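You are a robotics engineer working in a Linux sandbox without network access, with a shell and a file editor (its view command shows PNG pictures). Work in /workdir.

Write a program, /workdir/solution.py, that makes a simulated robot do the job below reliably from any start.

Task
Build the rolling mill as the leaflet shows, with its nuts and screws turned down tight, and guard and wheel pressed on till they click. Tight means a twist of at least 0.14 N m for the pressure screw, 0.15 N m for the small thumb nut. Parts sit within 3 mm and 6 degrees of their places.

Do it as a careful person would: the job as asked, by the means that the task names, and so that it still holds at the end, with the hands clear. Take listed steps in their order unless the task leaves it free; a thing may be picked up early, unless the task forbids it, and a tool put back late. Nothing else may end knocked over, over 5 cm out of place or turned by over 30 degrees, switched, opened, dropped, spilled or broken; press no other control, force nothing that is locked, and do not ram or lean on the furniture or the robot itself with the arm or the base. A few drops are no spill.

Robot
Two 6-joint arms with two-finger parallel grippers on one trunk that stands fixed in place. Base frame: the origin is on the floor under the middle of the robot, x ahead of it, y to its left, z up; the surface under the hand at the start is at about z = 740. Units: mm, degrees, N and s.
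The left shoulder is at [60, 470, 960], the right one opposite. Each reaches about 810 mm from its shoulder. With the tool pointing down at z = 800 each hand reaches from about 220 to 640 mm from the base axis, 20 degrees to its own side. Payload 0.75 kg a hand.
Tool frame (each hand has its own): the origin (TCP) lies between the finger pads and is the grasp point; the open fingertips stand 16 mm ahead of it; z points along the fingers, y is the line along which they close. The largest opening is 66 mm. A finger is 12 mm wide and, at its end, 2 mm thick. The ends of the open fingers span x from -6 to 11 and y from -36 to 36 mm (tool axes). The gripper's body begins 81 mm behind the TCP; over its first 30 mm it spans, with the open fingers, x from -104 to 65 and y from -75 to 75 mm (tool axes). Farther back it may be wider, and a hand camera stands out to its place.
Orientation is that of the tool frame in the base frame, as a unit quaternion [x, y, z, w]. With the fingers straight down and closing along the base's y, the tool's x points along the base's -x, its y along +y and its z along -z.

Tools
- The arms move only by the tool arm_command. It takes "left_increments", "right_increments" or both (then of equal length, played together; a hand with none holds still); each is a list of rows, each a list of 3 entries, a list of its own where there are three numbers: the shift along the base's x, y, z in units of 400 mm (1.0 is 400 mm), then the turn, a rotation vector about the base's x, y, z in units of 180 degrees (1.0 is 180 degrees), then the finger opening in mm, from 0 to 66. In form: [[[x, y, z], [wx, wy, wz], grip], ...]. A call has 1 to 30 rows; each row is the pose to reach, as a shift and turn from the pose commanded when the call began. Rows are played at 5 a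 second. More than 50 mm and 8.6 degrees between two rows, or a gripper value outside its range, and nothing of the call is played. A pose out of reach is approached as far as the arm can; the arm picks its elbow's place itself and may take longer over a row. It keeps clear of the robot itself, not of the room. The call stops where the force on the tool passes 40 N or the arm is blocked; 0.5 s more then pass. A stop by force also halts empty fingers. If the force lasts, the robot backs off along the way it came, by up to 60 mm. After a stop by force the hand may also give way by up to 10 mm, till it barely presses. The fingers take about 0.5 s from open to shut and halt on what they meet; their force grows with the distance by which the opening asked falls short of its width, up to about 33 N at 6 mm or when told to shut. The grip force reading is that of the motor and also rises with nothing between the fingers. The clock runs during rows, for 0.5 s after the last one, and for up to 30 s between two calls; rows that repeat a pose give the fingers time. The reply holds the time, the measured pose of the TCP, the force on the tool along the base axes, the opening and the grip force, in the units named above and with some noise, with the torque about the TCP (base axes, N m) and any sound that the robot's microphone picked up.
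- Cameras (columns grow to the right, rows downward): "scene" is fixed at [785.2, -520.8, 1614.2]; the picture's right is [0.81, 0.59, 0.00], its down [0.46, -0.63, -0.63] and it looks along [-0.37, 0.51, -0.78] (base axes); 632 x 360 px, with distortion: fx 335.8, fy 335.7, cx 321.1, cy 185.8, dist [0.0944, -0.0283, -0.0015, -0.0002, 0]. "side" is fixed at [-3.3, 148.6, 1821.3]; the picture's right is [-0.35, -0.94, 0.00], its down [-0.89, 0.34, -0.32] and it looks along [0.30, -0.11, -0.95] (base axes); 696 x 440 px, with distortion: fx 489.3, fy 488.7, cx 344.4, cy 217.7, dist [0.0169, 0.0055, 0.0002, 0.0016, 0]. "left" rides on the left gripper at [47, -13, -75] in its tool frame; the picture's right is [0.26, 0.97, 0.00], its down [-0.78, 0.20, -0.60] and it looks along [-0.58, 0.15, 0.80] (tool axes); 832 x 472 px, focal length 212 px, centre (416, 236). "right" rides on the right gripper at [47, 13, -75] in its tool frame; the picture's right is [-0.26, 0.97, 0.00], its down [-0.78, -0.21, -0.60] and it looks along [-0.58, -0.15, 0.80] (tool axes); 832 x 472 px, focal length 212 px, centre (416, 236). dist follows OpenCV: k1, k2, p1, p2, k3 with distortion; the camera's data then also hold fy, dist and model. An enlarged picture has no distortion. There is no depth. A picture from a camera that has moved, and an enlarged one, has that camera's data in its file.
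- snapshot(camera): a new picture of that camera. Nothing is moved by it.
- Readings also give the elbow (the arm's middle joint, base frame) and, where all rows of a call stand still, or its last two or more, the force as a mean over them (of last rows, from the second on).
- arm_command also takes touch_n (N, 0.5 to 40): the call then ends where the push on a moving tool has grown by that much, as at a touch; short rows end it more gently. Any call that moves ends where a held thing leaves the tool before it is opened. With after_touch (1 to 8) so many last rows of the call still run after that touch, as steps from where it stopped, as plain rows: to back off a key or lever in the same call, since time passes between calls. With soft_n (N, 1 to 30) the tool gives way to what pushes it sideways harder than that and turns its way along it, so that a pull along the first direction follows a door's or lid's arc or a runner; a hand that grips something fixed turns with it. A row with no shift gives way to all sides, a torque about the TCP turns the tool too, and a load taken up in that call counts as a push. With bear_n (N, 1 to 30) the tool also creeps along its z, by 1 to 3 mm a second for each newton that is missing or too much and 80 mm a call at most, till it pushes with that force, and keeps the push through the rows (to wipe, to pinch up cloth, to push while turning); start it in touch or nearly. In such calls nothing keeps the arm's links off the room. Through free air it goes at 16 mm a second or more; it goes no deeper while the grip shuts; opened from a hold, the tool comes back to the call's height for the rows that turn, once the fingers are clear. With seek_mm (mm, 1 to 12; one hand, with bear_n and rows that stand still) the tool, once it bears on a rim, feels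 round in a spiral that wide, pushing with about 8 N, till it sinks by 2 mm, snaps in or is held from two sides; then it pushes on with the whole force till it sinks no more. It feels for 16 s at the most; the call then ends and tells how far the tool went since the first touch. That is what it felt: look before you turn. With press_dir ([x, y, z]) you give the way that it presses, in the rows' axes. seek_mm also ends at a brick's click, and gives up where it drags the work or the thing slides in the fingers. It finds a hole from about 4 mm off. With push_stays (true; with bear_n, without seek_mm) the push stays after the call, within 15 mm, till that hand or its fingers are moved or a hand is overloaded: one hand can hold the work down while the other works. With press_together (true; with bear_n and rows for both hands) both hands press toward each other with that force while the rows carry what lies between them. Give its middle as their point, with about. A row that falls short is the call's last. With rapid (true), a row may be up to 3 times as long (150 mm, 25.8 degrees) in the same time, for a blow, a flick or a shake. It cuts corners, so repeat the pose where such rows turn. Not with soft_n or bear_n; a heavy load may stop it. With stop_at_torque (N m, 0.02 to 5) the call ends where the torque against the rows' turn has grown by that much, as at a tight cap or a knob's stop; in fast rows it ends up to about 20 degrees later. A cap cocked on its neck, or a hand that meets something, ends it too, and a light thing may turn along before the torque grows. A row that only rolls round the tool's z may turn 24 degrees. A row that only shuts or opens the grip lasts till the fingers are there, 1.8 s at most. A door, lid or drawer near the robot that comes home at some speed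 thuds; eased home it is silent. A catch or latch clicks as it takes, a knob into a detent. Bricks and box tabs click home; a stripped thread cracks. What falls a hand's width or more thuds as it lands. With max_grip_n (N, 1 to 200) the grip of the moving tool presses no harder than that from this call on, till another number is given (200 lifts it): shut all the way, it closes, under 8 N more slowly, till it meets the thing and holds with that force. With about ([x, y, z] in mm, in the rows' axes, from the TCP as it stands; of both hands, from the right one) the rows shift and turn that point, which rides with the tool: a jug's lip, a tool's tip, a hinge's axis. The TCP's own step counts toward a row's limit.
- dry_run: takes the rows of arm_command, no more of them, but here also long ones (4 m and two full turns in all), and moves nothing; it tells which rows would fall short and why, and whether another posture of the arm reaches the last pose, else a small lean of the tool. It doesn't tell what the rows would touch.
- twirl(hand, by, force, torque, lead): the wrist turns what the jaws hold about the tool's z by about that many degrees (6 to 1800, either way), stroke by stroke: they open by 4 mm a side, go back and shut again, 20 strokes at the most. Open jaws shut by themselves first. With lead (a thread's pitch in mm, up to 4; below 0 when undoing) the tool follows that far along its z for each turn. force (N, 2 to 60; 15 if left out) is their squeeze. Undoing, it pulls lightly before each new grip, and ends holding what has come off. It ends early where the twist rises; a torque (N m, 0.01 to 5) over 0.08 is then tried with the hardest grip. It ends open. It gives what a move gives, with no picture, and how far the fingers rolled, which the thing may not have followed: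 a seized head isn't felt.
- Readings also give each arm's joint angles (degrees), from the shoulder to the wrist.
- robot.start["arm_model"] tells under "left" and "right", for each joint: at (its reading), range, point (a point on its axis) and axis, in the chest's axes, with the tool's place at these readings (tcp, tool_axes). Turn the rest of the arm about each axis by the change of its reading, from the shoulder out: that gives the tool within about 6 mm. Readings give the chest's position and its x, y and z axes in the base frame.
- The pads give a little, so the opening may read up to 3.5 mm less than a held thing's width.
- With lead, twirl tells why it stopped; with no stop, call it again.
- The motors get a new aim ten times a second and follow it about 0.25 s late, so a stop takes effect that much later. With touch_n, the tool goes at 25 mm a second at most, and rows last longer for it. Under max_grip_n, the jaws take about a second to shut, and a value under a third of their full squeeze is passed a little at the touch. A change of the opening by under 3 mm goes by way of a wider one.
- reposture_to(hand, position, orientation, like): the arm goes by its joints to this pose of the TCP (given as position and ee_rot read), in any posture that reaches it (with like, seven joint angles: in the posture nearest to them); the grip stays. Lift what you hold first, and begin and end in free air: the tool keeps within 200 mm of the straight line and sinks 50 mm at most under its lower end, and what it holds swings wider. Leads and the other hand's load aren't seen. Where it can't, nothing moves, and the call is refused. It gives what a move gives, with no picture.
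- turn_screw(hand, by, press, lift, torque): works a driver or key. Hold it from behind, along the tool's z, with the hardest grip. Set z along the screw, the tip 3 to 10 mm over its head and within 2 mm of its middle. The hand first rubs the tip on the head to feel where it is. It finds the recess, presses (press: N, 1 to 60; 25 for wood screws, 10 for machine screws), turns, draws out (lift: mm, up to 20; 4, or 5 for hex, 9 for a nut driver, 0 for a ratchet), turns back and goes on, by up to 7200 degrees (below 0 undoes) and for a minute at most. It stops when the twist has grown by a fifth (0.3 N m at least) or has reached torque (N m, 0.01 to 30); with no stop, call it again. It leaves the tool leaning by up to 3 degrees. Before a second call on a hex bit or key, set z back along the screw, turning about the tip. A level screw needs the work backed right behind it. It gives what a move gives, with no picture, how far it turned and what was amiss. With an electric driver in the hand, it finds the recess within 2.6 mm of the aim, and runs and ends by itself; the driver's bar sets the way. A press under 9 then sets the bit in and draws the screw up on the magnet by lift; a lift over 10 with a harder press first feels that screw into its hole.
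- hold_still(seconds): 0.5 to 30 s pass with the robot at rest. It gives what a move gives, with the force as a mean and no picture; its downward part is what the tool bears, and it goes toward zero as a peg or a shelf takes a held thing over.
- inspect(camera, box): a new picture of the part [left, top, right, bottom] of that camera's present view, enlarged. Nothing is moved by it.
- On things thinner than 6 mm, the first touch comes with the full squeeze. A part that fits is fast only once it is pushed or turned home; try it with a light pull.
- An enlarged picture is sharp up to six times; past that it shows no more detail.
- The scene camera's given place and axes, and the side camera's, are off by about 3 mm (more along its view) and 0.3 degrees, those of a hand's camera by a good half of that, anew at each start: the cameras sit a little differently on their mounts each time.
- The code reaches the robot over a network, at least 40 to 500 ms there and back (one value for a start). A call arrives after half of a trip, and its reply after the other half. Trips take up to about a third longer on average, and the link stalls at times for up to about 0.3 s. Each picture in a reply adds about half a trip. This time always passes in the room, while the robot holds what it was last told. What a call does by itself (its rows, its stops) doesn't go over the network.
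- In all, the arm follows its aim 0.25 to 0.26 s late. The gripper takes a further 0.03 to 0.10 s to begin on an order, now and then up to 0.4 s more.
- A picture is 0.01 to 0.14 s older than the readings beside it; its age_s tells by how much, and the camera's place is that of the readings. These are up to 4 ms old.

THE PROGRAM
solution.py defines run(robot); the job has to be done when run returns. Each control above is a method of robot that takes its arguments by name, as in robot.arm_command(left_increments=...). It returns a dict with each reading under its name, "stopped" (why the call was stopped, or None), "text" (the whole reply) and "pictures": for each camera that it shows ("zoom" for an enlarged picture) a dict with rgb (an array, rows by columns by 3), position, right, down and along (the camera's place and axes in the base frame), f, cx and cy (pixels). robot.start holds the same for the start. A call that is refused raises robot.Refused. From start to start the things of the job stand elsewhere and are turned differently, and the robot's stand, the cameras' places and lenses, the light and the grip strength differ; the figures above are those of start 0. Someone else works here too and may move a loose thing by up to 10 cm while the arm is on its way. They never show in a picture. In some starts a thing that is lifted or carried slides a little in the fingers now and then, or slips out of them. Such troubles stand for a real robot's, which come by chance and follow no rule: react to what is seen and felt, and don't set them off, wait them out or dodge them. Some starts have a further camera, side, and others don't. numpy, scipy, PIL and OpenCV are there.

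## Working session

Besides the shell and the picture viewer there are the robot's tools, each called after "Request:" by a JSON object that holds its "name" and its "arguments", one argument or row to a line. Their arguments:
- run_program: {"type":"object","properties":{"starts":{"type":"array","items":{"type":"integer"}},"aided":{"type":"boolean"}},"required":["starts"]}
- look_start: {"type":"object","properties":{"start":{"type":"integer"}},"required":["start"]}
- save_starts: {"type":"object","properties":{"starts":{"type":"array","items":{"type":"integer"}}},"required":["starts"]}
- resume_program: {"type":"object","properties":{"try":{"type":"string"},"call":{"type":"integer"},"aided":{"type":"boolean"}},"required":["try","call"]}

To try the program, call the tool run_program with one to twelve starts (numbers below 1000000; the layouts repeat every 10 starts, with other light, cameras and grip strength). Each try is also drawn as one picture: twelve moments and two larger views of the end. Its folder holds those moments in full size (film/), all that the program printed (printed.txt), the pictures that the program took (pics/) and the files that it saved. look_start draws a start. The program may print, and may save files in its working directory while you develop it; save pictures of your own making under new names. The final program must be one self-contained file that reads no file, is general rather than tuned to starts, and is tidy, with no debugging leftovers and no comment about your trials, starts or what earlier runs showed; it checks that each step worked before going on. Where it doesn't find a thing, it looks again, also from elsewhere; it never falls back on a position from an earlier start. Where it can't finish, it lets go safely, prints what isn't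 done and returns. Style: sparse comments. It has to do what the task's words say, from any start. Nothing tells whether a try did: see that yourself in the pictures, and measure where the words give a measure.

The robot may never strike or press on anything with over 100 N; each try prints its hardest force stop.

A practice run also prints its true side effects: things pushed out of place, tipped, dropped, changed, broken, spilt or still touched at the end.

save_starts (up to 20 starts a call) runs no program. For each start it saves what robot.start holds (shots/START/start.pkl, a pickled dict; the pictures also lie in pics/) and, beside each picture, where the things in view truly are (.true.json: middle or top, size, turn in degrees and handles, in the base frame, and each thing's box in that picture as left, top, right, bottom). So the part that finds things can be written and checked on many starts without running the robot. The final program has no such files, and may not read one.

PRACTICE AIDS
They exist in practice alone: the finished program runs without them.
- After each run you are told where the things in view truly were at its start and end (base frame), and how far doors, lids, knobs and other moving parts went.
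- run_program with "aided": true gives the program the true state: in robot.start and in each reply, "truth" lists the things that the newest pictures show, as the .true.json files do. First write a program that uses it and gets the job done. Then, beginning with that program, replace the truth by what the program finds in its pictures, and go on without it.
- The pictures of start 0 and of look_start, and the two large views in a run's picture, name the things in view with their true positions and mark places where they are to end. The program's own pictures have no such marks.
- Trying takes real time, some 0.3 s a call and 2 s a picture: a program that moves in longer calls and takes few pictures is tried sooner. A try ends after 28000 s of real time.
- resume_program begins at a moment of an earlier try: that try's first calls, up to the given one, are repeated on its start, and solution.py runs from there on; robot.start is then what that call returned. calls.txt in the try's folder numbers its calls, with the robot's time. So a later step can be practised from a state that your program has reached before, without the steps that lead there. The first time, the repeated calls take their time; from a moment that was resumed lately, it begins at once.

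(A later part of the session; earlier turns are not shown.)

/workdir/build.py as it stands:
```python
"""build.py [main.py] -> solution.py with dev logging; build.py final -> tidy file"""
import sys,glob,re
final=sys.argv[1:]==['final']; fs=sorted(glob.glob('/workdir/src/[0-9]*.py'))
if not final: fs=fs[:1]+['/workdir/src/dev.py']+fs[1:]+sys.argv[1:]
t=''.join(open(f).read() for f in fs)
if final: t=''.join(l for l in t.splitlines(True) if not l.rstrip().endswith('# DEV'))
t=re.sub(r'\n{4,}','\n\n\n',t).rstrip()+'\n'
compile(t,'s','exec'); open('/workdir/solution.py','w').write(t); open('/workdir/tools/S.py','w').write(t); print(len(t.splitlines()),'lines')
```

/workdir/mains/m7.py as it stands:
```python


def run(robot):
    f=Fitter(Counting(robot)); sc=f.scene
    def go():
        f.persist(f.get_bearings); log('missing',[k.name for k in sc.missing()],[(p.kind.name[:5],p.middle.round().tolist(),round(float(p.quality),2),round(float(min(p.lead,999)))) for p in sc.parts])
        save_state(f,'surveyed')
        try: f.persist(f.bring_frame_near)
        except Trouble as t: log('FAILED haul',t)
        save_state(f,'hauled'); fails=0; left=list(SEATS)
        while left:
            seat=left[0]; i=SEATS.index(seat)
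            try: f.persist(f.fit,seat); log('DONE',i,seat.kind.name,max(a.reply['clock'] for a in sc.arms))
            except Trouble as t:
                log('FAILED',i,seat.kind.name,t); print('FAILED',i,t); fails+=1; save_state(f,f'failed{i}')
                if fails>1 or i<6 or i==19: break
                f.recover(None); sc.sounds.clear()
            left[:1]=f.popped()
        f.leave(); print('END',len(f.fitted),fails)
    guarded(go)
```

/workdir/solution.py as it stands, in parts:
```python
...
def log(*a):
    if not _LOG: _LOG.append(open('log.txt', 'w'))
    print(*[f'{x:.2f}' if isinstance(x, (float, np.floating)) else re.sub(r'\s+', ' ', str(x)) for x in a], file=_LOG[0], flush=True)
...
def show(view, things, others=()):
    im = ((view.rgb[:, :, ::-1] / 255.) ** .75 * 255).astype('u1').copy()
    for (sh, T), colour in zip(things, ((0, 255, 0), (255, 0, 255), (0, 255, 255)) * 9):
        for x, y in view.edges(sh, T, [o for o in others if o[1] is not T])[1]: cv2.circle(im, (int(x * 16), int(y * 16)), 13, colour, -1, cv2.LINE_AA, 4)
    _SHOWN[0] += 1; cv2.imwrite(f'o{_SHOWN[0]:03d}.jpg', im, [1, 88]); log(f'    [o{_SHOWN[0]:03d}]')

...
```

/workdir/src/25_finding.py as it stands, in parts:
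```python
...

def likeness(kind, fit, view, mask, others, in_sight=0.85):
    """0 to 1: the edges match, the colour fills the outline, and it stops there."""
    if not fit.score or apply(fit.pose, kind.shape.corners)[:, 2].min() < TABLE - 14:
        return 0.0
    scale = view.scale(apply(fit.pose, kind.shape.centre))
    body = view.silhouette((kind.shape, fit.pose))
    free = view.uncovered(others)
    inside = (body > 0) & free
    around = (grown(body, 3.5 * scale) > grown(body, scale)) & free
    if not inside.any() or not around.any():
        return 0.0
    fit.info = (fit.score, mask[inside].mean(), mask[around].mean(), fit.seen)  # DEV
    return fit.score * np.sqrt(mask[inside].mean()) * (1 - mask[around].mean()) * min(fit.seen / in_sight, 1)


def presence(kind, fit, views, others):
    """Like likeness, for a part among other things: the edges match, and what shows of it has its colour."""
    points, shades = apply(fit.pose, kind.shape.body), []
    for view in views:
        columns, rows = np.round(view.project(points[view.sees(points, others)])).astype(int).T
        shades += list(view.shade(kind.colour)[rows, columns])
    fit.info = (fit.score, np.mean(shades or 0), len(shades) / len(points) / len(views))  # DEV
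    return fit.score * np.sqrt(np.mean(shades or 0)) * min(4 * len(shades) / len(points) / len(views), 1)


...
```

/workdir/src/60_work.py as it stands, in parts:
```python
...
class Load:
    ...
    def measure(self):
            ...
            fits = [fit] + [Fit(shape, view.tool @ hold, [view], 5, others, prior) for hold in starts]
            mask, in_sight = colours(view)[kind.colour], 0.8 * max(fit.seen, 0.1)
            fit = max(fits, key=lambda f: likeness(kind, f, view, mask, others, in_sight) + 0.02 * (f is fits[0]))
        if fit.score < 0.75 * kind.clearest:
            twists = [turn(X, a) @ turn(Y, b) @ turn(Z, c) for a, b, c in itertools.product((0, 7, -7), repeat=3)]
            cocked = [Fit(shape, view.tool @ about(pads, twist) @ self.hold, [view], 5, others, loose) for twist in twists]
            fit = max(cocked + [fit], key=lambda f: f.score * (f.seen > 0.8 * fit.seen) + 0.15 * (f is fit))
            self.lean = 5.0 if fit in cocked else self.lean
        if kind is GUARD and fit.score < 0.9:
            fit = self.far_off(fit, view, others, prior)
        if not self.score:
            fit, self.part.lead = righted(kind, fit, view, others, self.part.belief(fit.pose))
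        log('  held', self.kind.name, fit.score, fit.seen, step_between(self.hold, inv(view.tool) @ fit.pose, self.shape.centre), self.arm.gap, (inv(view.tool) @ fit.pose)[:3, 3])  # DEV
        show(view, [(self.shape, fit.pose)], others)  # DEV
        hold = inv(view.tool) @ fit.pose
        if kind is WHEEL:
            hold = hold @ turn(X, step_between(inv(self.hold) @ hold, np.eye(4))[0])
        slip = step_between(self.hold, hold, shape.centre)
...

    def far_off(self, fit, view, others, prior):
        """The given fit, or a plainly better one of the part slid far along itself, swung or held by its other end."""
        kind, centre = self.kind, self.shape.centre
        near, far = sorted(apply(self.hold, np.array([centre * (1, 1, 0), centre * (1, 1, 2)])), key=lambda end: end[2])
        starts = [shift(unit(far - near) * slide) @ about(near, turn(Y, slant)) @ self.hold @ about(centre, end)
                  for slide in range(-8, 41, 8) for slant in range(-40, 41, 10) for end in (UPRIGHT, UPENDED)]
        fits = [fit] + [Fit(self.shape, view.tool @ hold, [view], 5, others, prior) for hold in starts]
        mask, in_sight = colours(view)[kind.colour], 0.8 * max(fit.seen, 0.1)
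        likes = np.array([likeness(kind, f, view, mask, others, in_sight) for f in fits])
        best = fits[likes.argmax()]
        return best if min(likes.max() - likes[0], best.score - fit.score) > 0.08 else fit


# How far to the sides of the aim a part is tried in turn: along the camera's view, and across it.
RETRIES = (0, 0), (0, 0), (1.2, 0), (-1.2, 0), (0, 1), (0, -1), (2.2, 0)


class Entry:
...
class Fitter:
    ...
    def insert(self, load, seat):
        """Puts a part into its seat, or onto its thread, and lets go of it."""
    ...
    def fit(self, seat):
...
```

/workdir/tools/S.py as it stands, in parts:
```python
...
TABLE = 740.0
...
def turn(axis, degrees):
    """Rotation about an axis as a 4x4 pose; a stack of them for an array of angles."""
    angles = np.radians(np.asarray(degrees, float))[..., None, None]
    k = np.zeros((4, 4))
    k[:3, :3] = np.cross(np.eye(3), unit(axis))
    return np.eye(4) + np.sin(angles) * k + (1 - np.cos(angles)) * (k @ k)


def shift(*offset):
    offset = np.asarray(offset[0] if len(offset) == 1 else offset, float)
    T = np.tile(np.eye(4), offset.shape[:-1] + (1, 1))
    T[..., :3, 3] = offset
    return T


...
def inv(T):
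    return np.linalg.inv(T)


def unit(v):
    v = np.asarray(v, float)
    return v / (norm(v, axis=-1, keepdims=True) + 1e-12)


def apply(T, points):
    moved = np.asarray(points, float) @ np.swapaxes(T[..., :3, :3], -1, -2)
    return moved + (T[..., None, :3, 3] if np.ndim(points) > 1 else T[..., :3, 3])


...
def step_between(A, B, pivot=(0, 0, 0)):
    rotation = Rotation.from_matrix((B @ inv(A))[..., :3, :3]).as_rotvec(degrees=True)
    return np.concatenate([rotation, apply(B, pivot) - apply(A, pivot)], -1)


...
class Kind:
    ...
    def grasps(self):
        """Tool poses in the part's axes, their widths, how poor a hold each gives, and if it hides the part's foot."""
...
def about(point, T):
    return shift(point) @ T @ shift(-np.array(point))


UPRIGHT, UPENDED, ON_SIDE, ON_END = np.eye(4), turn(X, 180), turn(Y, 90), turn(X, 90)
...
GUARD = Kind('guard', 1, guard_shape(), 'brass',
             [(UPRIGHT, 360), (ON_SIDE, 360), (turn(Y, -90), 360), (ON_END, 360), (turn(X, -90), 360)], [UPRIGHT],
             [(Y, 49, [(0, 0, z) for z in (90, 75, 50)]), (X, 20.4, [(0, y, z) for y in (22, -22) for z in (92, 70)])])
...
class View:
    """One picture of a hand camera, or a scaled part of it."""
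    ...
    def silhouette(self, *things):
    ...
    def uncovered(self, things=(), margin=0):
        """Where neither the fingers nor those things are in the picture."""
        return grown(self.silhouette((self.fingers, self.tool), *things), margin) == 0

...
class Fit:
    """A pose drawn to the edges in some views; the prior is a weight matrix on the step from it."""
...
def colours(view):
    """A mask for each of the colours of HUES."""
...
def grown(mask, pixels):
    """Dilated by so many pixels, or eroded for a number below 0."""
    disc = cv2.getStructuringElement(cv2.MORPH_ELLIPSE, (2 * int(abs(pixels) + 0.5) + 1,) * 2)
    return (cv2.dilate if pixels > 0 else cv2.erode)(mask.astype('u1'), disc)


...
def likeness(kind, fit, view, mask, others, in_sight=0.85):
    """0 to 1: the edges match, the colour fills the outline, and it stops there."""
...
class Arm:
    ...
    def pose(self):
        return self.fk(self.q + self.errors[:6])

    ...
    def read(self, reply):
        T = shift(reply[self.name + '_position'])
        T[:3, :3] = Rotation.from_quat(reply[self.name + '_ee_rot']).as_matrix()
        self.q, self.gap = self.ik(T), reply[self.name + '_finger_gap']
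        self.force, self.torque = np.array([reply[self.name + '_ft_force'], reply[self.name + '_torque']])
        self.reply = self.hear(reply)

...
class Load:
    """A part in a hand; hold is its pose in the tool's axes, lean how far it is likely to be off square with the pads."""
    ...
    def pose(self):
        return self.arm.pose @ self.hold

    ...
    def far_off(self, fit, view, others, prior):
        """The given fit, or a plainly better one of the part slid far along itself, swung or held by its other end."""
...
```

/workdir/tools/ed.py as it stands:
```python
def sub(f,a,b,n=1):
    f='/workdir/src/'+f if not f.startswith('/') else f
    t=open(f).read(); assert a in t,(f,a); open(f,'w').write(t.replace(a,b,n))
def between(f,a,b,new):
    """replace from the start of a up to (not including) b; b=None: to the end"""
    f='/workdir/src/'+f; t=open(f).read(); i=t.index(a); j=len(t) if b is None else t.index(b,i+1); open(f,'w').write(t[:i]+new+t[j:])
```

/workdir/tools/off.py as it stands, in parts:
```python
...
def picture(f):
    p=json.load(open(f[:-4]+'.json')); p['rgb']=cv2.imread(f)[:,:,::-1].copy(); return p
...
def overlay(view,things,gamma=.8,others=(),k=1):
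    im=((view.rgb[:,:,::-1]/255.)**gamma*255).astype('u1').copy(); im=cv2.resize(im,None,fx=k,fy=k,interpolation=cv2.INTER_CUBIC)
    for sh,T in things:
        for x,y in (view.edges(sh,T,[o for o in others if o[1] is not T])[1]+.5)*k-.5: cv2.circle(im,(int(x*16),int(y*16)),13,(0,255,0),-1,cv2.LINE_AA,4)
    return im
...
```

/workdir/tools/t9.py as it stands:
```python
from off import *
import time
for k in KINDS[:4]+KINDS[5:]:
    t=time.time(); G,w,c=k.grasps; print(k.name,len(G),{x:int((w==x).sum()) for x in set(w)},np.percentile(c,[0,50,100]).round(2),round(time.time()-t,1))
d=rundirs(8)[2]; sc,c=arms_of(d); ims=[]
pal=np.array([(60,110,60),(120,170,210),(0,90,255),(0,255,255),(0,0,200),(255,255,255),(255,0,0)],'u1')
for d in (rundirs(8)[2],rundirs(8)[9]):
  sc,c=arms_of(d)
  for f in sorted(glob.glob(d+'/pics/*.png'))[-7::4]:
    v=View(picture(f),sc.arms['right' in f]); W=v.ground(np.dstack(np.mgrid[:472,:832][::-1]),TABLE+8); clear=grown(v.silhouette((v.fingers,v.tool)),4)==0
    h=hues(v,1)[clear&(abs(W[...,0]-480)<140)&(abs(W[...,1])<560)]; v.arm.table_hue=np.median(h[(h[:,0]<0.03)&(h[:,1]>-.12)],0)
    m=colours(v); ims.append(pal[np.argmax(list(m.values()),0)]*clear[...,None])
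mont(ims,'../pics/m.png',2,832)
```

```bash
cd /workdir && grep -l "held guard" runs/*/printed.txt | wc -l;  grep -h "held guard" runs/*/printed.txt | awk '{print int($3*20)/20}' | sort -n | uniq -c | tr '\n' ';'; echo; cat > /tmp/t13.py <<'EOF'
exec(open('/tmp/t9.py').read().split("rel=None")[0])
np.set_printoptions(precision=2,suppress=True,linewidth=200)
H0=np.array([[.94,0,.342,-15.67],[0,-1,0,-2.56],[.342,0,-.94,71.82],[0,0,0,1]])
class P: pass
def load(H):
    p=P(); p.kind=GUARD; p.pose=np.eye(4); return Load(sc,arm,p,H,49,.7)
def pri(z,off=.7):
    axes=np.kron(np.eye(2), z.tool[:3,:3]); return axes @ np.diag(np.array([off, 4, off, 3, np.clip(off, 1, 2), 2.5]) ** -2) @ axes.T
ims=[]
def tile(z,T): return cv2.resize(overlay(z,[(GUARD.shape,T)]),(400,228),interpolation=cv2.INTER_AREA)
for n in (689,691,694,721):
    z=View(picture(f'{d}{n}_zoom.png'),arm); mask=colours(z)['brass']
    for dz in (0,8):
        L=load(H0@shift(0,0,dz)); t=time.time()
        g0=Fit(GUARD.shape,z.tool@L.hold,[z],4,[],pri(z)); g=L.far_off(g0,z,[],pri(z))
        print(n,dz,round(g0.score,2),round(g.score,2),round(likeness(GUARD,g,z,mask,[],.5),2),step_between(np.eye(4),inv(H0)@inv(z.tool)@g.pose,(0,0,100)),round(time.time()-t,1))
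    ims.append(tile(z,g.pose))
# later holds: find by brute force, then start from the end-for-end twin
for n in (845,859,977,990,1101,1116,1244,1377):
    z=View(picture(f'{d}{n}_zoom.png'),arm); mask=colours(z)['brass']
    best=[]
    for k,(tool,w) in enumerate(zip(GUARD.grasps[0],GUARD.grasps[1])):
        H=inv(tool)
        if H[2,3]<apply(H,(0,0,101))[2] or k%2: continue
        g=Fit(GUARD.shape,z.tool@H,[z],5,[],pri(z)); best.append((g.score*likeness(GUARD,g,z,mask,[],.5),g))
    g0=max(best,key=first)[1]; L=load(inv(z.tool)@g0.pose)
    g=L.far_off(g0,z,[],pri(z))
    print(n,len(best),round(g0.score,2),round(likeness(GUARD,g0,z,mask,[],.5),2),'->',round(g.score,2),round(likeness(GUARD,g,z,mask,[],.5),2),step_between(g0.pose,g.pose,(0,0,50)))
    ims.append(tile(z,g.pose))
cv2.imwrite('/workdir/pics/m.png',np.vstack([np.hstack(ims[k:k+4]) for k in (0,4,8)]))
EOF
timeout 200 python3 /tmp/t13.py
```

```text
0

689 0 0.4 0.98 0.97 [  0.27   0.32   0.4   -1.51  -0.95 -22.54] 1.7
689 8 0.43 0.98 0.97 [  0.27   0.32   0.4   -1.51  -0.95 -22.54] 1.7
691 0 0.81 0.97 0.97 [  0.08  21.81   0.38  -1.13  -0.67 -20.31] 2.0
691 8 0.72 0.97 0.97 [  0.08  21.81   0.38  -1.13  -0.67 -20.31] 2.1
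694 0 0.49 0.97 0.96 [  0.09  21.85   0.46  -1.15  -0.69 -20.58] 2.2
694 8 0.43 0.97 0.96 [  0.09  21.85   0.46  -1.15  -0.69 -20.58] 2.3
721 0 0.5 0.98 0.98 [  0.14  20.58   0.42  -1.57  -0.74 -20.44] 2.2
721 8 0.46 0.98 0.98 [  0.13  20.58   0.42  -1.57  -0.74 -20.44] 2.3
845 555 0.86 0.65 -> 0.86 0.65 [-0.  0. -0.  0.  0.  0.]
859 555 0.86 0.65 -> 0.86 0.65 [-0.  0.  0.  0.  0.  0.]
977 555 0.71 0.6 -> 0.71 0.6 [ 0.  0. -0.  0.  0.  0.]
990 555 0.71 0.6 -> 0.71 0.6 [-0.  0.  0.  0.  0.  0.]
1101 555 0.39 0.22 -> 0.39 0.22 [0. 0. 0. 0. 0. 0.]
1116 555 0.43 0.22 -> 0.43 0.22 [-0. -0.  0.  0.  0.  0.]
1244 555 0.54 0.47 -> 0.92 0.9 [-65.34 166.96 -15.48  -1.63   3.86 -15.9 ]
1377 555 0.96 0.95 -> 0.96 0.95 [ 0. -0.  0.  0.  0.  0.]
```

View /workdir/pics/m.png

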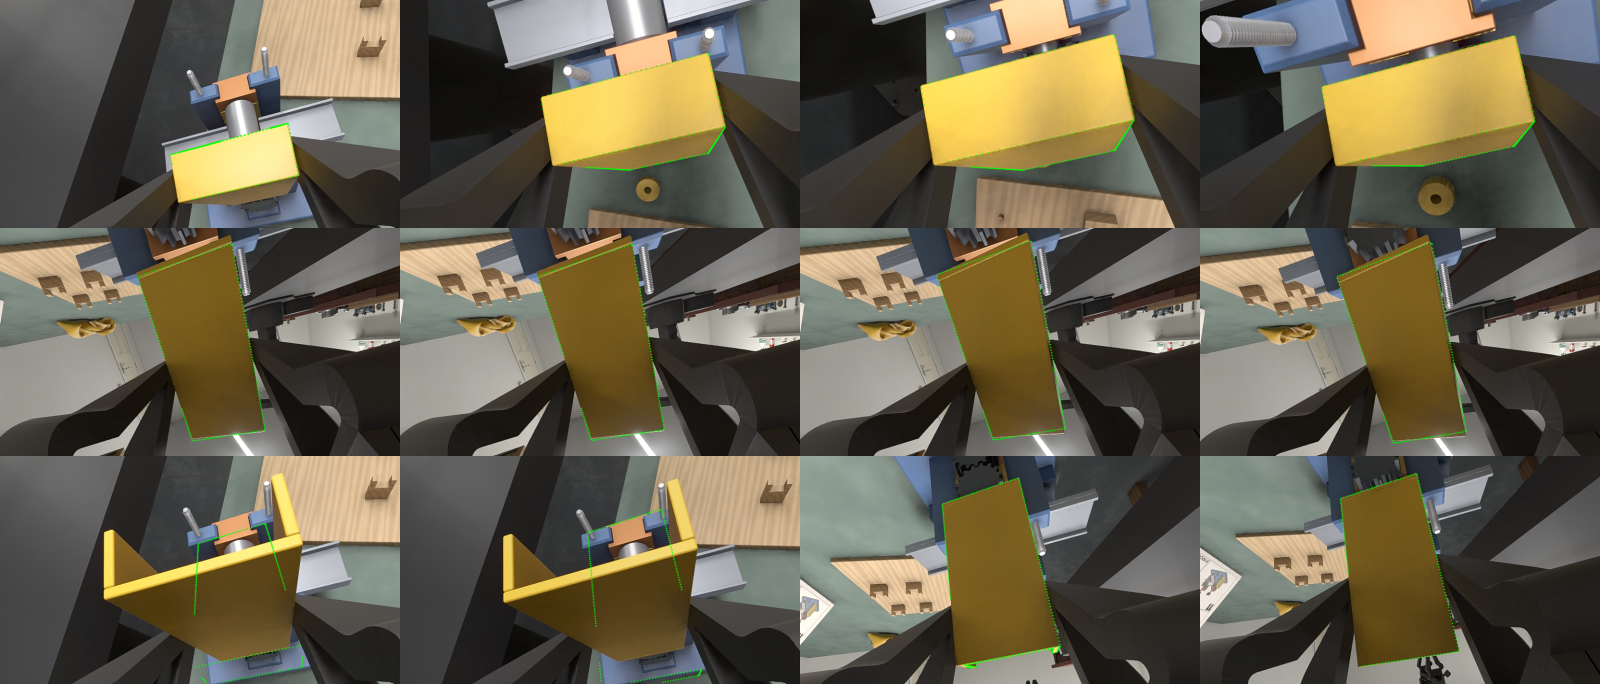

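```bash
cd /workdir && grep -n "evidence" src/2*.py | head -5; cat > /tmp/t14.py <<'EOF'
exec(open('/tmp/t13.py').read().split("for n in (689")[0])
for n in (689,691,721):
    z=View(picture(f'{d}{n}_zoom.png'),arm); mask=colours(z)['brass']
    out=[]
    for slant in range(-20,41,10):
      for dz in (0,-8,-16,-24):
        g=Fit(GUARD.shape,z.tool@H0@shift(0,0,dz)@about((0,0,100),turn(Y,slant)),[z],5,[],pri(z)); l=likeness(GUARD,g,z,mask,[],.5)
        out.append((g.evidence*g.score,l,g))
    out.sort(key=lambda o:-o[0]); last=None
    for e,l,g in out[:7]: print(n,round(g.evidence,1),round(l,2),np.array(g.info),step_between(np.eye(4),inv(H0)@inv(z.tool)@g.pose,(0,0,100)))
# the open end toward the camera
for n in (1101,1116):
    z=View(picture(f'{d}{n}_zoom.png'),arm); mask=colours(z)['brass']
    best=[]
    for k,tool in enumerate(GUARD.grasps[0]):
        H=inv(tool)
        if H[2,3]<apply(H,(0,0,101))[2]+60 or GUARD.grasps[1][k]<40: continue
        g=Fit(GUARD.shape,z.tool@H@about(GUARD.shape.centre,UPENDED),[z],5,[],pri(z)); best.append((g.score*likeness(GUARD,g,z,mask,[],.5),g))
    g1=max(best,key=first)[1]; L=load(inv(z.tool)@g1.pose@about(GUARD.shape.centre,UPENDED))
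    g0=Fit(GUARD.shape,z.tool@L.hold,[z],4,[],pri(z)); g=L.far_off(g0,z,[],pri(z))
    print(n,len(best),'flipped',round(g1.score,2),g1.evidence,'believed',round(g0.score,2),g0.evidence,round(likeness(GUARD,g0,z,mask,[],.5),2),'->',round(g.score,2),round(likeness(GUARD,g,z,mask,[],.5),2),step_between(g0.pose,g.pose,(0,0,50)))
EOF
timeout 200 python3 /tmp/t14.py
```

```text
src/20_vision.py:134:        self.pose, self.score, self.seen, self.evidence = start, 0.0, 0.0, 0.0
src/20_vision.py:156:        self.score, self.seen, self.evidence = support.mean(), seen.mean(), (support - 0.4).sum() * shape.spacing
src/25_finding.py:8:    lead is the evidence that it lies this way round rather than as its lookalike.
src/25_finding.py:55:    lead = fit.evidence - rival.evidence + belief
src/25_finding.py:56:    log('   righted', kind.name, fit.evidence - rival.evidence, belief)  # DEV
689 327.6 0.97 [0.98 0.99 0.   0.97] [  0.27   0.32   0.4   -1.51  -0.95 -22.54]
689 199.4 0.87 [0.97 0.81 0.   0.89] [  0.01  21.74   0.22  -1.13  -0.67 -20.32]
689 116.3 0.61 [0.74 0.68 0.   0.87] [ -0.61  21.35  -0.86   1.65   0.47 -11.14]
689 122.2 0.53 [0.61 0.75 0.   0.97] [ -0.11  -4.23   0.17   1.17   0.22 -11.47]
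689 113.0 0.34 [0.59 0.76 0.34 0.97] [  0.36  -4.27  -0.26   1.58  -0.83 -23.11]
689 69.5 0.95 [0.95 0.99 0.   0.86] [  0.34   8.68   0.31  -1.51  -0.98 -22.72]
689 65.4 0.48 [0.59 0.66 0.   0.88] [ -0.13  28.94   0.36  -0.65  -0.27 -16.65]
691 324.5 0.59 [0.97 0.99 0.39 0.97] [  0.3    0.35   0.41  -1.53  -0.91 -22.58]
691 293.9 0.57 [0.92 0.99 0.37 0.97] [  0.18   0.37   0.41  -1.5   -0.61 -19.28]
691 253.7 0.65 [0.84 0.96 0.22 0.97] [-0.19  0.35  0.41 -1.47  0.55 -9.52]
691 200.6 0.97 [0.97 0.99 0.   0.89] [  0.08  21.81   0.38  -1.13  -0.67 -20.31]
691 200.1 0.97 [0.97 0.99 0.   0.89] [  0.09  21.83   0.39  -1.17  -0.69 -20.49]
691 233.1 0.77 [0.81 0.9  0.   0.97] [ 0.    0.36  0.41 -1.4   0.01 -2.36]
691 102.5 0.65 [0.7  0.85 0.   0.87] [ -0.38  21.61  -0.69   1.26   0.21 -12.85]
721 202.1 0.98 [0.98 1.   0.   0.89] [  0.13  20.58   0.42  -1.57  -0.74 -20.44]
721 201.4 0.98 [0.98 0.99 0.   0.89] [  0.14  20.56   0.4   -1.54  -0.73 -20.25]
721 140.2 0.74 [0.81 0.85 0.   0.87] [ -0.29  20.39  -0.52   0.93   0.29 -12.21]
721 62.8 0.54 [0.9  1.   0.4  0.86] [  0.36   8.75   0.43  -1.92  -1.06 -22.84]
721 86.1 0.33 [0.55 0.94 0.37 0.97] [ -0.12  -3.04   0.39  -1.87  -0.18 -21.48]
721 78.0 0.32 [0.53 0.94 0.38 0.97] [  0.07  -3.08   0.28  -1.93  -0.39 -23.5 ]
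721 52.8 0.41 [0.7  0.81 0.34 0.92] [  0.02   0.22   0.47   0.71   0.2  -11.99]
1101 310 flipped 0.94 232.21108527882865 believed 0.83 152.26098767951987 0.67 -> 0.94 0.92 [  61.48 -169.04   -6.      0.04   -0.01    0.95]
1116 310 flipped 0.95 235.63482186279876 believed 0.85 157.60556056484907 0.68 -> 0.95 0.93 [  62.49 -168.64   -6.79    0.04   -0.01    0.94]
```

```bash
cd /workdir && python3 - <<'EOF'
import sys; sys.path.insert(0,'/workdir/tools')
from ed import *
s=open('src/25_finding.py').read()
a=s.index('def likeness('); b=s.index('def presence(')
s=s[:a]+'''def coverage(kind, fit, view, mask, others):
    """The shares of a fit's outline, and of the strip around it, that the mask covers."""
    if not fit.score or apply(fit.pose, kind.shape.corners)[:, 2].min() < TABLE - 14:
        return 0.0, 0.0
    scale = view.scale(apply(fit.pose, kind.shape.centre))
    body = view.silhouette((kind.shape, fit.pose))
    free = view.uncovered(others)
    inside = (body > 0) & free
    around = (grown(body, 3.5 * scale) > grown(body, scale)) & free
    return (mask[inside].mean(), mask[around].mean()) if inside.any() and around.any() else (0.0, 0.0)


def likeness(kind, fit, view, mask, others, in_sight=0.85):
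    """0 to 1: the edges match, the colour fills the outline, and it stops there."""
    inside, around = coverage(kind, fit, view, mask, others)
    fit.info = (fit.score, inside, around, fit.seen)  # DEV
    return fit.score * np.sqrt(inside) * (1 - around) * min(fit.seen / in_sight, 1)


'''+s[b:]
open('src/25_finding.py','w').write(s)
s=open('src/60_work.py').read()
a=s.index('    def far_off('); b=s.index('# How far to the sides of the aim')
s=s[:a]+'''    def far_off(self, fit, view, others, prior):
        """The given fit, or a plainly better one of the part slid far along itself, swung or held by its other end."""
        kind, centre, mask = self.kind, self.shape.centre, colours(view)[self.kind.colour]
        spills = coverage(kind, fit, view, mask, others)[1] > 0.2
        if fit.score > 0.9 and not spills:
            return fit
        near, far = sorted(apply(self.hold, centre * ((1, 1, 0), (1, 1, 2))), key=lambda end: end[2])
        starts = [shift(unit(far - near) * slide) @ about(near, turn(Y, slant)) @ self.hold @ about(centre, end)
                  for slide in range(-8, 41, 8) for slant in range(-40, 41, 10) for end in (UPRIGHT, UPENDED)]
        fits = [fit] + [Fit(self.shape, view.tool @ hold, [view], 5, others, prior) for hold in starts]
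        likes = np.array([likeness(kind, f, view, mask, others, 0.8 * max(fit.seen, 0.1))
                          - 0.05 * (f.pose[:3, 2] @ fit.pose[:3, 2] < 0) for f in fits])
        best = fits[likes.argmax()]
        return best if likes.max() > likes[0] + 0.08 and best.score > fit.score + (-0.03 if spills else 0.08) else fit


'''+s[b:]
s=s.replace("        if kind is GUARD and fit.score < 0.9:\n","        if kind is GUARD:\n")
open('src/60_work.py','w').write(s)
EOF
python3 build.py mains/m7.py; python3 tools/lint.py; diff -r src old/src_050 | head -80; cat > /tmp/t15.py <<'EOF'
exec(open('/tmp/t13.py').read().split("for n in (689")[0])
L=load(H0)
for n in (689,691,694,721):
    z=View(picture(f'{d}{n}_zoom.png'),arm); mask=colours(z)['brass']
    g0=Fit(GUARD.shape,z.tool@L.hold,[z],4,[],pri(z)); g=L.far_off(g0,z,[],pri(z)); L.hold=inv(z.tool)@g.pose
    print(n,round(g0.score,2),round(g.score,2),round(likeness(GUARD,g,z,mask,[],.5),2),step_between(np.eye(4),inv(H0)@L.hold,(0,0,100)))
# held guards of runs that went well
import glob,os,json
ims=[]
for run in ('050_start85','050_start86','050_start87','050_start88','051_start89','051_start93','051_start94','048_start81'):
    found=0
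    for p in sorted(glob.glob(f'/workdir/runs/{run}/pics/*_zoom.png'),key=lambda p:int(os.path.basename(p).split('_')[0])):
        n=int(os.path.basename(p).split('_')[0])
        if n<450: continue
        im=cv2.imread(p,cv2.IMREAD_REDUCED_COLOR_8); h=cv2.cvtColor(im,cv2.COLOR_BGR2HSV)
        if ((h[...,0]>17)&(h[...,0]<32)&(h[...,1]>120)).mean()<.17: continue
        pic=picture(p); a=sc.arms[0 if False else 1]
        best=[]
        for a in sc.arms:
            a.errors[:]=0; a.gap=48.4
            z=View(pic,a); mask=colours(z)['brass']
            for k,tool in enumerate(GUARD.grasps[0]):
                H=inv(tool)
                if H[2,3]<apply(H,(0,0,101))[2]+70 or GUARD.grasps[1][k]<40 or k%3: continue
                g=Fit(GUARD.shape,z.tool@H,[z],5,[],pri(z)); best.append((g.score,g,z))
        s,g0,z=max(best,key=first)
        if s<.75: continue
        L=load(inv(z.tool)@g0.pose); t=time.time(); g=L.far_off(g0,z,[],pri(z)); mask=colours(z)['brass']
        print(run,n,round(s,2),np.array(coverage(GUARD,g0,z,mask,[])),'same' if g is g0 else ('changed',g.score,step_between(g0.pose,g.pose)),round(time.time()-t,1),flush=True)
        ims.append(tile(z,g.pose)); break
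    if ims: cv2.imwrite('/workdir/pics/m.png',np.vstack([np.hstack((ims+[ims[0]*0]*8)[k:k+4]) for k in (0,4)]))
EOF
timeout 100 python3 /tmp/t15.py
```

```text
2790 lines
attribute? holds items 2735
diff -r src/25_finding.py old/src_050/25_finding.py
60,61c60,61
< def coverage(kind, fit, view, mask, others):
<     """The shares of a fit's outline, and of the strip around it, that the mask covers."""
---
> def likeness(kind, fit, view, mask, others, in_sight=0.85):
>     """0 to 1: the edges match, the colour fills the outline, and it stops there."""
63c63
<         return 0.0, 0.0
---
>         return 0.0
69,76c69,72
<     return (mask[inside].mean(), mask[around].mean()) if inside.any() and around.any() else (0.0, 0.0)
< 
< 
< def likeness(kind, fit, view, mask, others, in_sight=0.85):
<     """0 to 1: the edges match, the colour fills the outline, and it stops there."""
<     inside, around = coverage(kind, fit, view, mask, others)
<     fit.info = (fit.score, inside, around, fit.seen)  # DEV
<     return fit.score * np.sqrt(inside) * (1 - around) * min(fit.seen / in_sight, 1)
---
>     if not inside.any() or not around.any():
>         return 0.0
>     fit.info = (fit.score, mask[inside].mean(), mask[around].mean(), fit.seen)  # DEV
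>     return fit.score * np.sqrt(mask[inside].mean()) * (1 - mask[around].mean()) * min(fit.seen / in_sight, 1)
diff -r src/60_work.py old/src_050/60_work.py
50,51d49
<         if kind is GUARD:
<             fit = self.far_off(fit, view, others, prior)
64,78d61
< 
<     def far_off(self, fit, view, others, prior):
<         """The given fit, or a plainly better one of the part slid far along itself, swung or held by its other end."""
<         kind, centre, mask = self.kind, self.shape.centre, colours(view)[self.kind.colour]
<         spills = coverage(kind, fit, view, mask, others)[1] > 0.2
<         if fit.score > 0.9 and not spills:
<             return fit
<         near, far = sorted(apply(self.hold, centre * ((1, 1, 0), (1, 1, 2))), key=lambda end: end[2])
<         starts = [shift(unit(far - near) * slide) @ about(near, turn(Y, slant)) @ self.hold @ about(centre, end)
<                   for slide in range(-8, 41, 8) for slant in range(-40, 41, 10) for end in (UPRIGHT, UPENDED)]
<         fits = [fit] + [Fit(self.shape, view.tool @ hold, [view], 5, others, prior) for hold in starts]
<         likes = np.array([likeness(kind, f, view, mask, others, 0.8 * max(fit.seen, 0.1))
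<                           - 0.05 * (f.pose[:3, 2] @ fit.pose[:3, 2] < 0) for f in fits])
<         best = fits[likes.argmax()]
<         return best if likes.max() > likes[0] + 0.08 and best.score > fit.score + (-0.03 if spills else 0.08) else fit
689 0.4 0.98 0.97 [  0.27   0.32   0.4   -1.51  -0.95 -22.54]
691 0.97 0.98 0.97 [  0.09  21.81   0.42  -1.13  -0.69 -20.31]
694 0.97 0.97 0.97 [  0.09  21.84   0.5   -1.14  -0.7  -20.53]
721 0.98 0.98 0.98 [  0.12  20.58   0.47  -1.55  -0.75 -20.38]
050_start85 725 0.9 [0.79 0.68] same 1.6
050_start87 647 0.91 [0. 0.] same 0.0
051_start89 827 0.82 [0.86 0.12] same 1.6
051_start94 681 0.82 [0.82 0.  ] same 1.6
048_start81 712 0.86 [0.87 0.71] same 1.4
```

View /workdir/pics/m.png

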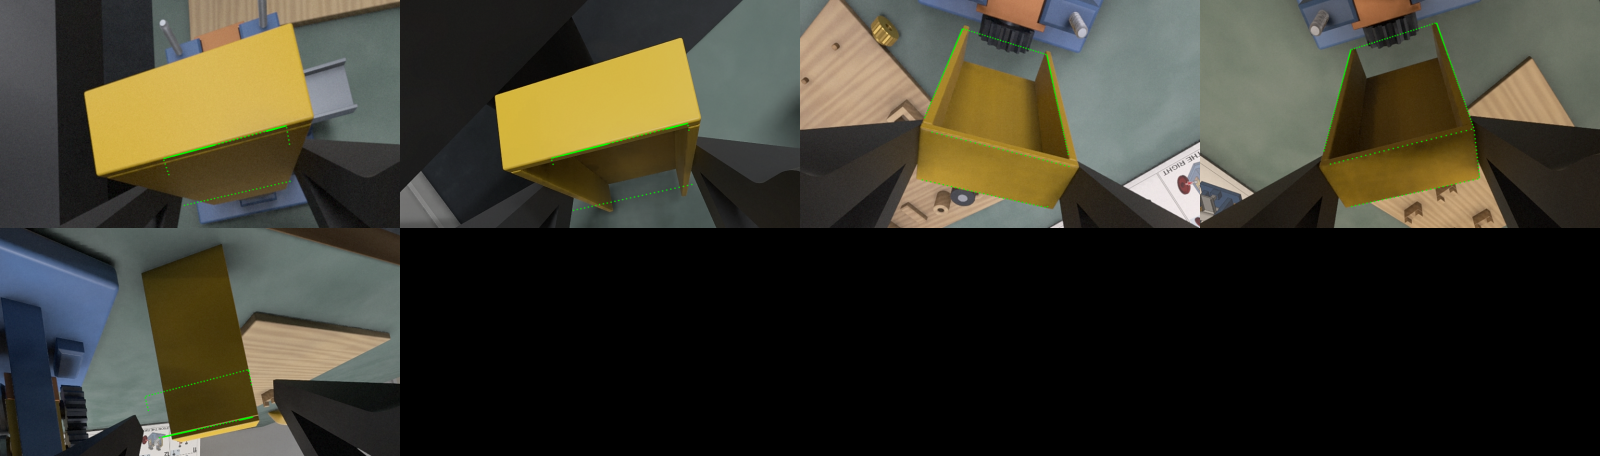

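```bash
cd /workdir && sed -i 's/best.append((g.score,g,z))/best.append((g.score*likeness(GUARD,g,z,mask,[],.7),g,z))/; s/if s<.75: continue/if s<.4: continue/; s/apply(H,(0,0,101))\[2\]+70 or GUARD.grasps\[1\]\[k\]<40 or k%3/apply(H,(0,0,101))[2]+60 or GUARD.grasps[1][k]<40 or (k\/\/2)%2 and 0/; s/for a in sc.arms:/for a in [sc.arms[json.load(open(p[:-4]+".json")).get("camera","right")!="left"]]:/' /tmp/t15.py && cat runs/050_start85/pics/725_zoom.json | head -c 400; echo; (cd tools && timeout 100 python3 mock.py 047_start73/hauled "[0,8,10,13,19]" 2>&1 | tail -4) & timeout 80 python3 /tmp/t15.py | tail -9; wait
```

```text
{"position": [377.8, -83.8, 1022.2], "right": [0.9772, -0.0907, -0.1921], "down": [-0.101, -0.9939, -0.0445], "along": [-0.1869, 0.0628, -0.9804], "f": 463.3, "cx": 491.3, "cy": 434.7, "age_s": 0.033}
route nut 1.2 right seat 117.1
done 13 144
route wheel 4.4 right seat 143.8
done 19 185
689 0.4 0.98 0.97 [  0.27   0.32   0.4   -1.51  -0.95 -22.54]
691 0.97 0.98 0.97 [  0.09  21.81   0.42  -1.13  -0.69 -20.31]
694 0.97 0.97 0.97 [  0.09  21.84   0.5   -1.14  -0.7  -20.53]
721 0.98 0.98 0.98 [  0.12  20.58   0.47  -1.55  -0.75 -20.38]
050_start85 727 0.41 [0.8 0. ] same 0.1
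050_start86 581 0.78 [0.96 0.01] same 1.4
050_start87 647 0.72 [1. 0.] same 1.7
```

View /workdir/pics/m.png

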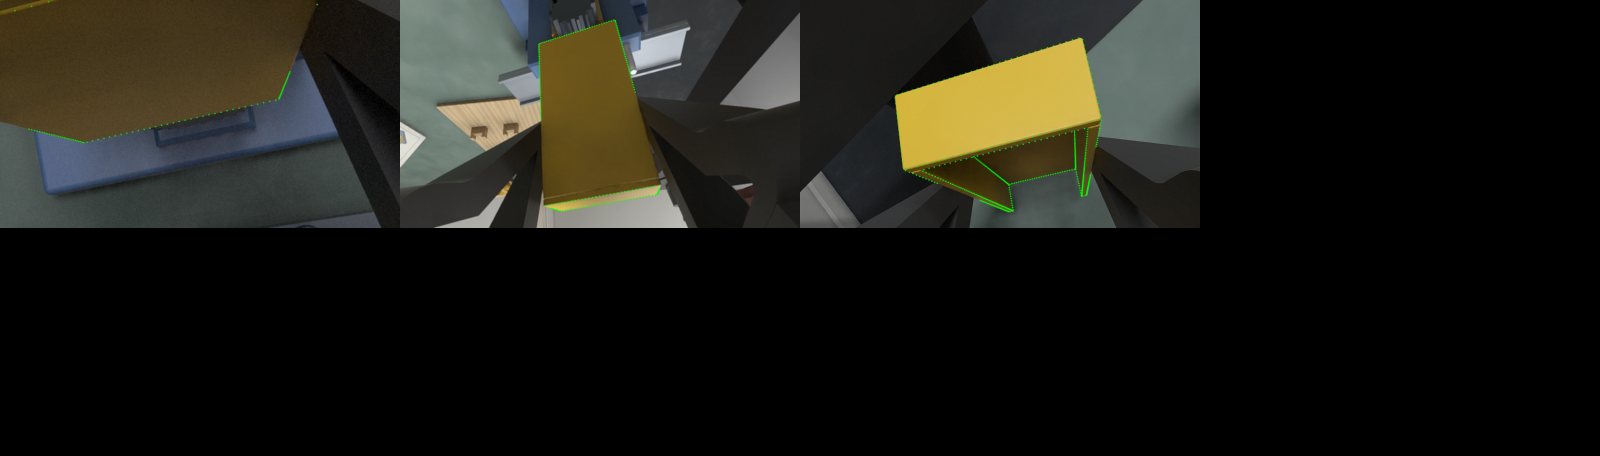

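```bash
cd /workdir && cp -r src old/src_052 && python3 build.py final && python3 -c "import solution; print('imports')" && grep -c "DEV\|log(\|show(" solution.py; grep -n "open(\|pickle\|truth" solution.py | head; wc -l solution.py
```

```text
2664 lines
imports
2
2664 solution.py
```

```bash
cd /workdir && grep -n "DEV\|log(\|show(" solution.py; diff solution.py runs/051_start89/solution.py | grep -c '^[<>]'
```

```text
738:    red, green, blue = np.moveaxis(np.log(cv2.GaussianBlur(view.rgb.astype('f4'), (0, 0), blur) + 6), -1, 0)
1738:    red, green, blue = np.moveaxis(np.log(cv2.GaussianBlur(view.rgb, (0, 0), 1.0) + 6.0), -1, 0)
33
```

Request:
{"name": "run_program", "arguments": {
  "starts": [91,92,95,100]
}}

```text
start 91: the program ran to its end; ended at 2563 s after 1477 calls; force stops 4, the hardest at 40 N; side effects: none; picture: runs/052_start91/film.png
truly, at the start (base frame, mm): mill frame middle [490.0, 60.0, 810.0], turned -90.0 degrees; long roller middle [516.0, 329.0, 773.0], turned -3.0 degrees; short roller middle [580.0, 339.0, 773.0], turned -3.0 degrees; half bearing middle [436.0, 303.0, 757.0], turned 79.0 degrees; double bearing middle [371.0, 219.0, 762.0], turned 151.0 degrees; half bearing middle [454.0, 403.0, 757.0], turned -93.0 degrees; feed table middle [354.0, -11.0, 773.0], turned 26.0 degrees; cheek yoke middle [424.0, -146.0, 758.0], turned -120.0 degrees; half bearing middle [546.0, 177.0, 748.0], turned 7.0 degrees; double bearing middle [470.0, 480.0, 752.0], turned -93.0 degrees; half bearing middle [382.0, 407.0, 757.0], turned -93.0 degrees; feed table middle [316.0, -389.0, 773.0], turned -164.0 degrees; cheek yoke middle [604.0, -397.0, 749.0], turned 75.0 degrees; pressure screw middle [598.0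, -2.0, 770.0], turned -94.0 degrees; small thumb nut middle [454.0, -417.0, 747.0], turned -103.0 degrees; small thumb nut middle [629.0, -220.0, 751.0], turned -79.0 degrees
truly, at the end (base frame, mm): mill frame middle [359.0, 25.0, 810.0], turned -108.0 degrees; long roller middle [354.0, 8.0, 799.0], turned -18.0 degrees; short roller middle [357.0, 20.0, 832.0], turned -18.0 degrees; half bearing middle [370.0, 57.0, 792.0], turned 72.0 degrees; double bearing middle [341.0, -29.0, 816.0], turned -108.0 degrees; half bearing middle [369.0, 57.0, 841.0], turned -108.0 degrees; feed table middle [300.0, 33.0, 789.0], turned 72.0 degrees; cheek yoke middle [340.0, -29.0, 863.0], turned -108.0 degrees; half bearing middle [341.0, -29.0, 792.0], turned 72.0 degrees; double bearing middle [369.0, 58.0, 816.0], turned -108.0 degrees; half bearing middle [341.0, -29.0, 841.0], turned 72.0 degrees; feed table middle [410.0, -4.0, 789.0], turned 72.0 degrees; cheek yoke middle [369.0, 58.0, 863.0], turned 72.0 degrees; pressure screw middle [369.0, 58.0, 880.0], turned -164.0 degrees; small thumb nut middle [309.0, -18.0, 875.0], turned -78.0 degrees; small thumb nut middle [402.0, 47.0, 875.0], turned -76.0 degrees
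Setback: the right arm met something on its way.
Setback: the nut is not where it was.
Setback: the right arm met something on its way.
Setback: the nut rolls out of the fingers.
Setback: the right arm met something on its way.
The rolling mill is built.

start 92: the program ran to its end; ended at 3130 s after 2032 calls; force stops 1, the hardest at 40 N; side effects: feed table on the floor; picture: runs/052_start92/film.png
truly, at the start (base frame, mm): mill frame middle [526.0, 96.0, 810.0], turned -95.0 degrees; long roller middle [509.0, 310.0, 773.0], turned 0.0 degrees; short roller middle [572.0, 324.0, 773.0], turned 0.0 degrees; half bearing middle [665.0, 345.0, 748.0], turned 151.0 degrees; double bearing middle [465.0, 456.0, 752.0], turned 78.0 degrees; half bearing middle [443.0, 380.0, 757.0], turned -90.0 degrees; feed table middle [497.0, -150.0, 782.0], turned 15.0 degrees; cheek yoke middle [470.0, -67.0, 749.0], turned -89.0 degrees; half bearing middle [394.0, 121.0, 748.0], turned 62.0 degrees; double bearing middle [352.0, 286.0, 765.0], turned -163.0 degrees; half bearing middle [371.0, 380.0, 757.0], turned -90.0 degrees; feed table middle [327.0, -386.0, 773.0], turned -94.0 degrees; cheek yoke middle [434.0, -367.0, 749.0], turned 104.0 degrees; pressure screw middle [560.0, -48.0, 770.0], turned -111.0 degrees; small thumb nut middle [339.0, 159.0, 747.0], turned 166.0 degrees; small thumb nut middle [664.0, -184.0, 747.0], turned -125.0 degrees
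truly, at the end (base frame, mm): mill frame middle [361.0, 35.0, 810.0], turned -86.0 degrees; long roller middle [362.0, 16.0, 800.0], turned 4.0 degrees; short roller middle [362.0, 30.0, 832.0], turned 4.0 degrees; half bearing middle [358.0, 69.0, 792.0], turned -86.0 degrees; double bearing middle [359.0, 69.0, 816.0], turned 94.0 degrees; half bearing middle [366.0, -22.0, 841.0], turned 94.0 degrees; feed table middle [100.0, -150.0, 79.0], turned 131.0 degrees; cheek yoke middle [470.0, -67.0, 749.0], turned -89.0 degrees; half bearing middle [365.0, -22.0, 792.0], turned 95.0 degrees; double bearing middle [366.0, -22.0, 816.0], turned 94.0 degrees; half bearing middle [359.0, 69.0, 841.0], turned 95.0 degrees; feed table middle [441.0, -140.0, 15.0], turned -45.0 degrees; cheek yoke middle [434.0, -367.0, 749.0], turned 104.0 degrees; pressure screw middle [560.0, -48.0, 770.0], turned -111.0 degrees; small thumb nut middle [339.0, 159.0, 747.0], turned 166.0 degrees; small thumb nut middle [664.0, -184.0, 747.0], turned -125.0 degrees
Setback: the feed table is not in the fingers.
Setback: the feed table is not where it was.
Setback: the feed table is not where it was.
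Setback: the feed table is not where it was.
Setback: the feed table is not where it was.
Setback: the feed table is not where it was.
Setback: the feed table is not where it was.
Setback: the feed table is not where it was.
Stopped: the feed table is not where it was. Not done: feed table, feed table, guard, yoke, yoke, nut, nut, nut, nut, pressure screw, pressure screw, wheel

start 95: the program ran to its end; ended at 2027 s after 1310 calls; force stops 1, the hardest at 40 N; side effects: none; picture: runs/052_start95/film.png
truly, at the start (base frame, mm): mill frame middle [427.0, 41.0, 810.0], turned 98.0 degrees; long roller middle [459.0, 260.0, 773.0], turned 0.0 degrees; short roller middle [522.0, 274.0, 773.0], turned 0.0 degrees; half bearing middle [277.0, -68.0, 748.0], turned -101.0 degrees; double bearing middle [475.0, 407.0, 752.0], turned 64.0 degrees; half bearing middle [393.0, 330.0, 757.0], turned -90.0 degrees; feed table middle [634.0, -247.0, 773.0], turned 8.0 degrees; cheek yoke middle [310.0, -437.0, 749.0], turned -64.0 degrees; half bearing middle [406.0, 423.0, 748.0], turned -173.0 degrees; double bearing middle [562.0, 79.0, 756.0], turned -101.0 degrees; half bearing middle [321.0, 330.0, 757.0], turned -90.0 degrees; feed table middle [423.0, -287.0, 782.0], turned 162.0 degrees; cheek yoke middle [400.0, -113.0, 749.0], turned -84.0 degrees; pressure screw middle [551.0, -98.0, 770.0], turned 50.0 degrees; small thumb nut middle [685.0, -350.0, 747.0], turned 14.0 degrees; small thumb nut middle [272.0, -119.0, 747.0], turned 1.0 degrees
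truly, at the end (base frame, mm): mill frame middle [367.0, -10.0, 810.0], turned 97.0 degrees; long roller middle [365.0, 8.0, 799.0], turned 8.0 degrees; short roller middle [367.0, -5.0, 832.0], turned 8.0 degrees; half bearing middle [372.0, -43.0, 792.0], turned -82.0 degrees; double bearing middle [372.0, -43.0, 816.0], turned -83.0 degrees; half bearing middle [359.0, 47.0, 841.0], turned 97.0 degrees; feed table middle [423.0, 9.0, 789.0], turned 98.0 degrees; cheek yoke middle [359.0, 46.0, 863.0], turned 97.0 degrees; half bearing middle [360.0, 47.0, 792.0], turned -82.0 degrees; double bearing middle [360.0, 47.0, 816.0], turned -82.0 degrees; half bearing middle [371.0, -43.0, 841.0], turned 98.0 degrees; feed table middle [308.0, -5.0, 789.0], turned 97.0 degrees; cheek yoke middle [372.0, -43.0, 863.0], turned 97.0 degrees; pressure screw middle [359.0, 46.0, 880.0], turned 71.0 degrees; small thumb nut middle [394.0, 51.0, 875.0], turned 18.0 degrees; small thumb nut middle [405.0, -39.0, 875.0], turned -70.0 degrees
Setback: the half bearing is not in the fingers.
Setback: the nut is not in the fingers.
The rolling mill is built.

start 100: the program ran to its end; ended at 2082 s after 1326 calls; force stops 0; side effects: none; picture: runs/052_start100/film.png
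truly, at the start (base frame, mm): mill frame middle [461.0, 80.0, 810.0], turned 145.0 degrees; long roller middle [509.0, 310.0, 773.0], turned 0.0 degrees; short roller middle [572.0, 324.0, 773.0], turned 0.0 degrees; half bearing middle [308.0, 93.0, 748.0], turned 89.0 degrees; double bearing middle [305.0, 309.0, 756.0], turned 80.0 degrees; half bearing middle [443.0, 380.0, 757.0], turned -90.0 degrees; feed table middle [491.0, -158.0, 782.0], turned -84.0 degrees; cheek yoke middle [440.0, -267.0, 766.0], turned -90.0 degrees; half bearing middle [329.0, 247.0, 753.0], turned -180.0 degrees; double bearing middle [334.0, 489.0, 756.0], turned -56.0 degrees; half bearing middle [371.0, 380.0, 757.0], turned -90.0 degrees; feed table middle [438.0, -407.0, 773.0], turned 33.0 degrees; cheek yoke middle [440.0, -319.0, 766.0], turned -90.0 degrees; pressure screw middle [313.0, -259.0, 770.0], turned 175.0 degrees; small thumb nut middle [382.0, -188.0, 756.0], turned 75.0 degrees; small thumb nut middle [364.0, -448.0, 747.0], turned 85.0 degrees
truly, at the end (base frame, mm): mill frame middle [374.0, 87.0, 810.0], turned 118.0 degrees; long roller middle [365.0, 103.0, 799.0], turned -152.0 degrees; short roller middle [372.0, 91.0, 832.0], turned 28.0 degrees; half bearing middle [346.0, 138.0, 792.0], turned 118.0 degrees; double bearing middle [347.0, 137.0, 816.0], turned 118.0 degrees; half bearing middle [346.0, 138.0, 841.0], turned -62.0 degrees; feed table middle [317.0, 70.0, 789.0], turned -62.0 degrees; cheek yoke middle [389.0, 58.0, 863.0], turned -62.0 degrees; half bearing middle [389.0, 57.0, 792.0], turned -62.0 degrees; double bearing middle [390.0, 57.0, 816.0], turned -62.0 degrees; half bearing middle [390.0, 57.0, 841.0], turned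 118.0 degrees; feed table middle [419.0, 125.0, 789.0], turned -62.0 degrees; cheek yoke middle [347.0, 139.0, 863.0], turned -62.0 degrees; pressure screw middle [389.0, 58.0, 880.0], turned -94.0 degrees; small thumb nut middle [377.0, 154.0, 875.0], turned -17.0 degrees; small thumb nut middle [420.0, 73.0, 875.0], turned -145.0 degrees
The rolling mill is built.
```

```bash
cd /workdir; for r in runs/05[012]_*; do echo $r $(stat -c %y $r/solution.py | cut -c12-19) $(ls -t $r/pics | head -1) $(stat -c %y $r/pics/$(ls -t $r/pics | head -1) | cut -c12-19) $(stat -c %y $r/pics/$(ls -tr $r/pics | head -1) | cut -c12-19) $(stat -c %y $r/film.png | cut -c12-19); done; nproc; head -3 runs/052_start92/calls.txt | cut -c1-200; grep -n -i "thud\|left the\|slip" runs/052_start92/calls.txt | cut -c1-220 | head
```

```text
runs/050_start85 19:15:59 000_left.json 00:00:00 00:00:00 00:00:00
runs/050_start86 19:15:53 000_left.json 00:00:00 00:00:00 00:00:00
runs/050_start87 19:15:55 000_left.json 00:00:00 00:00:00 00:00:00
runs/050_start88 19:15:56 000_left.json 00:00:00 00:00:00 00:00:00
runs/051_start89 20:05:38 000_left.json 00:00:00 00:00:00 00:00:00
runs/051_start90 20:05:36 000_left.json 00:00:00 00:00:00 00:00:00
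runs/051_start93 20:05:35 000_left.json 00:00:00 00:00:00 00:00:00
runs/051_start94 20:05:36 000_left.json 00:00:00 00:00:00 00:00:00
runs/052_start100 21:00:51 000_left.json 00:00:00 00:00:00 00:00:00
runs/052_start91 21:00:50 000_left.json 00:00:00 00:00:00 00:00:00
runs/052_start92 21:00:50 000_left.json 00:00:00 00:00:00 00:00:00
runs/052_start95 21:00:50 000_left.json 00:00:00 00:00:00 00:00:00
2
1 3.6 s arm_command
2 7.2 s arm_command
3 11.2 s arm_command
```

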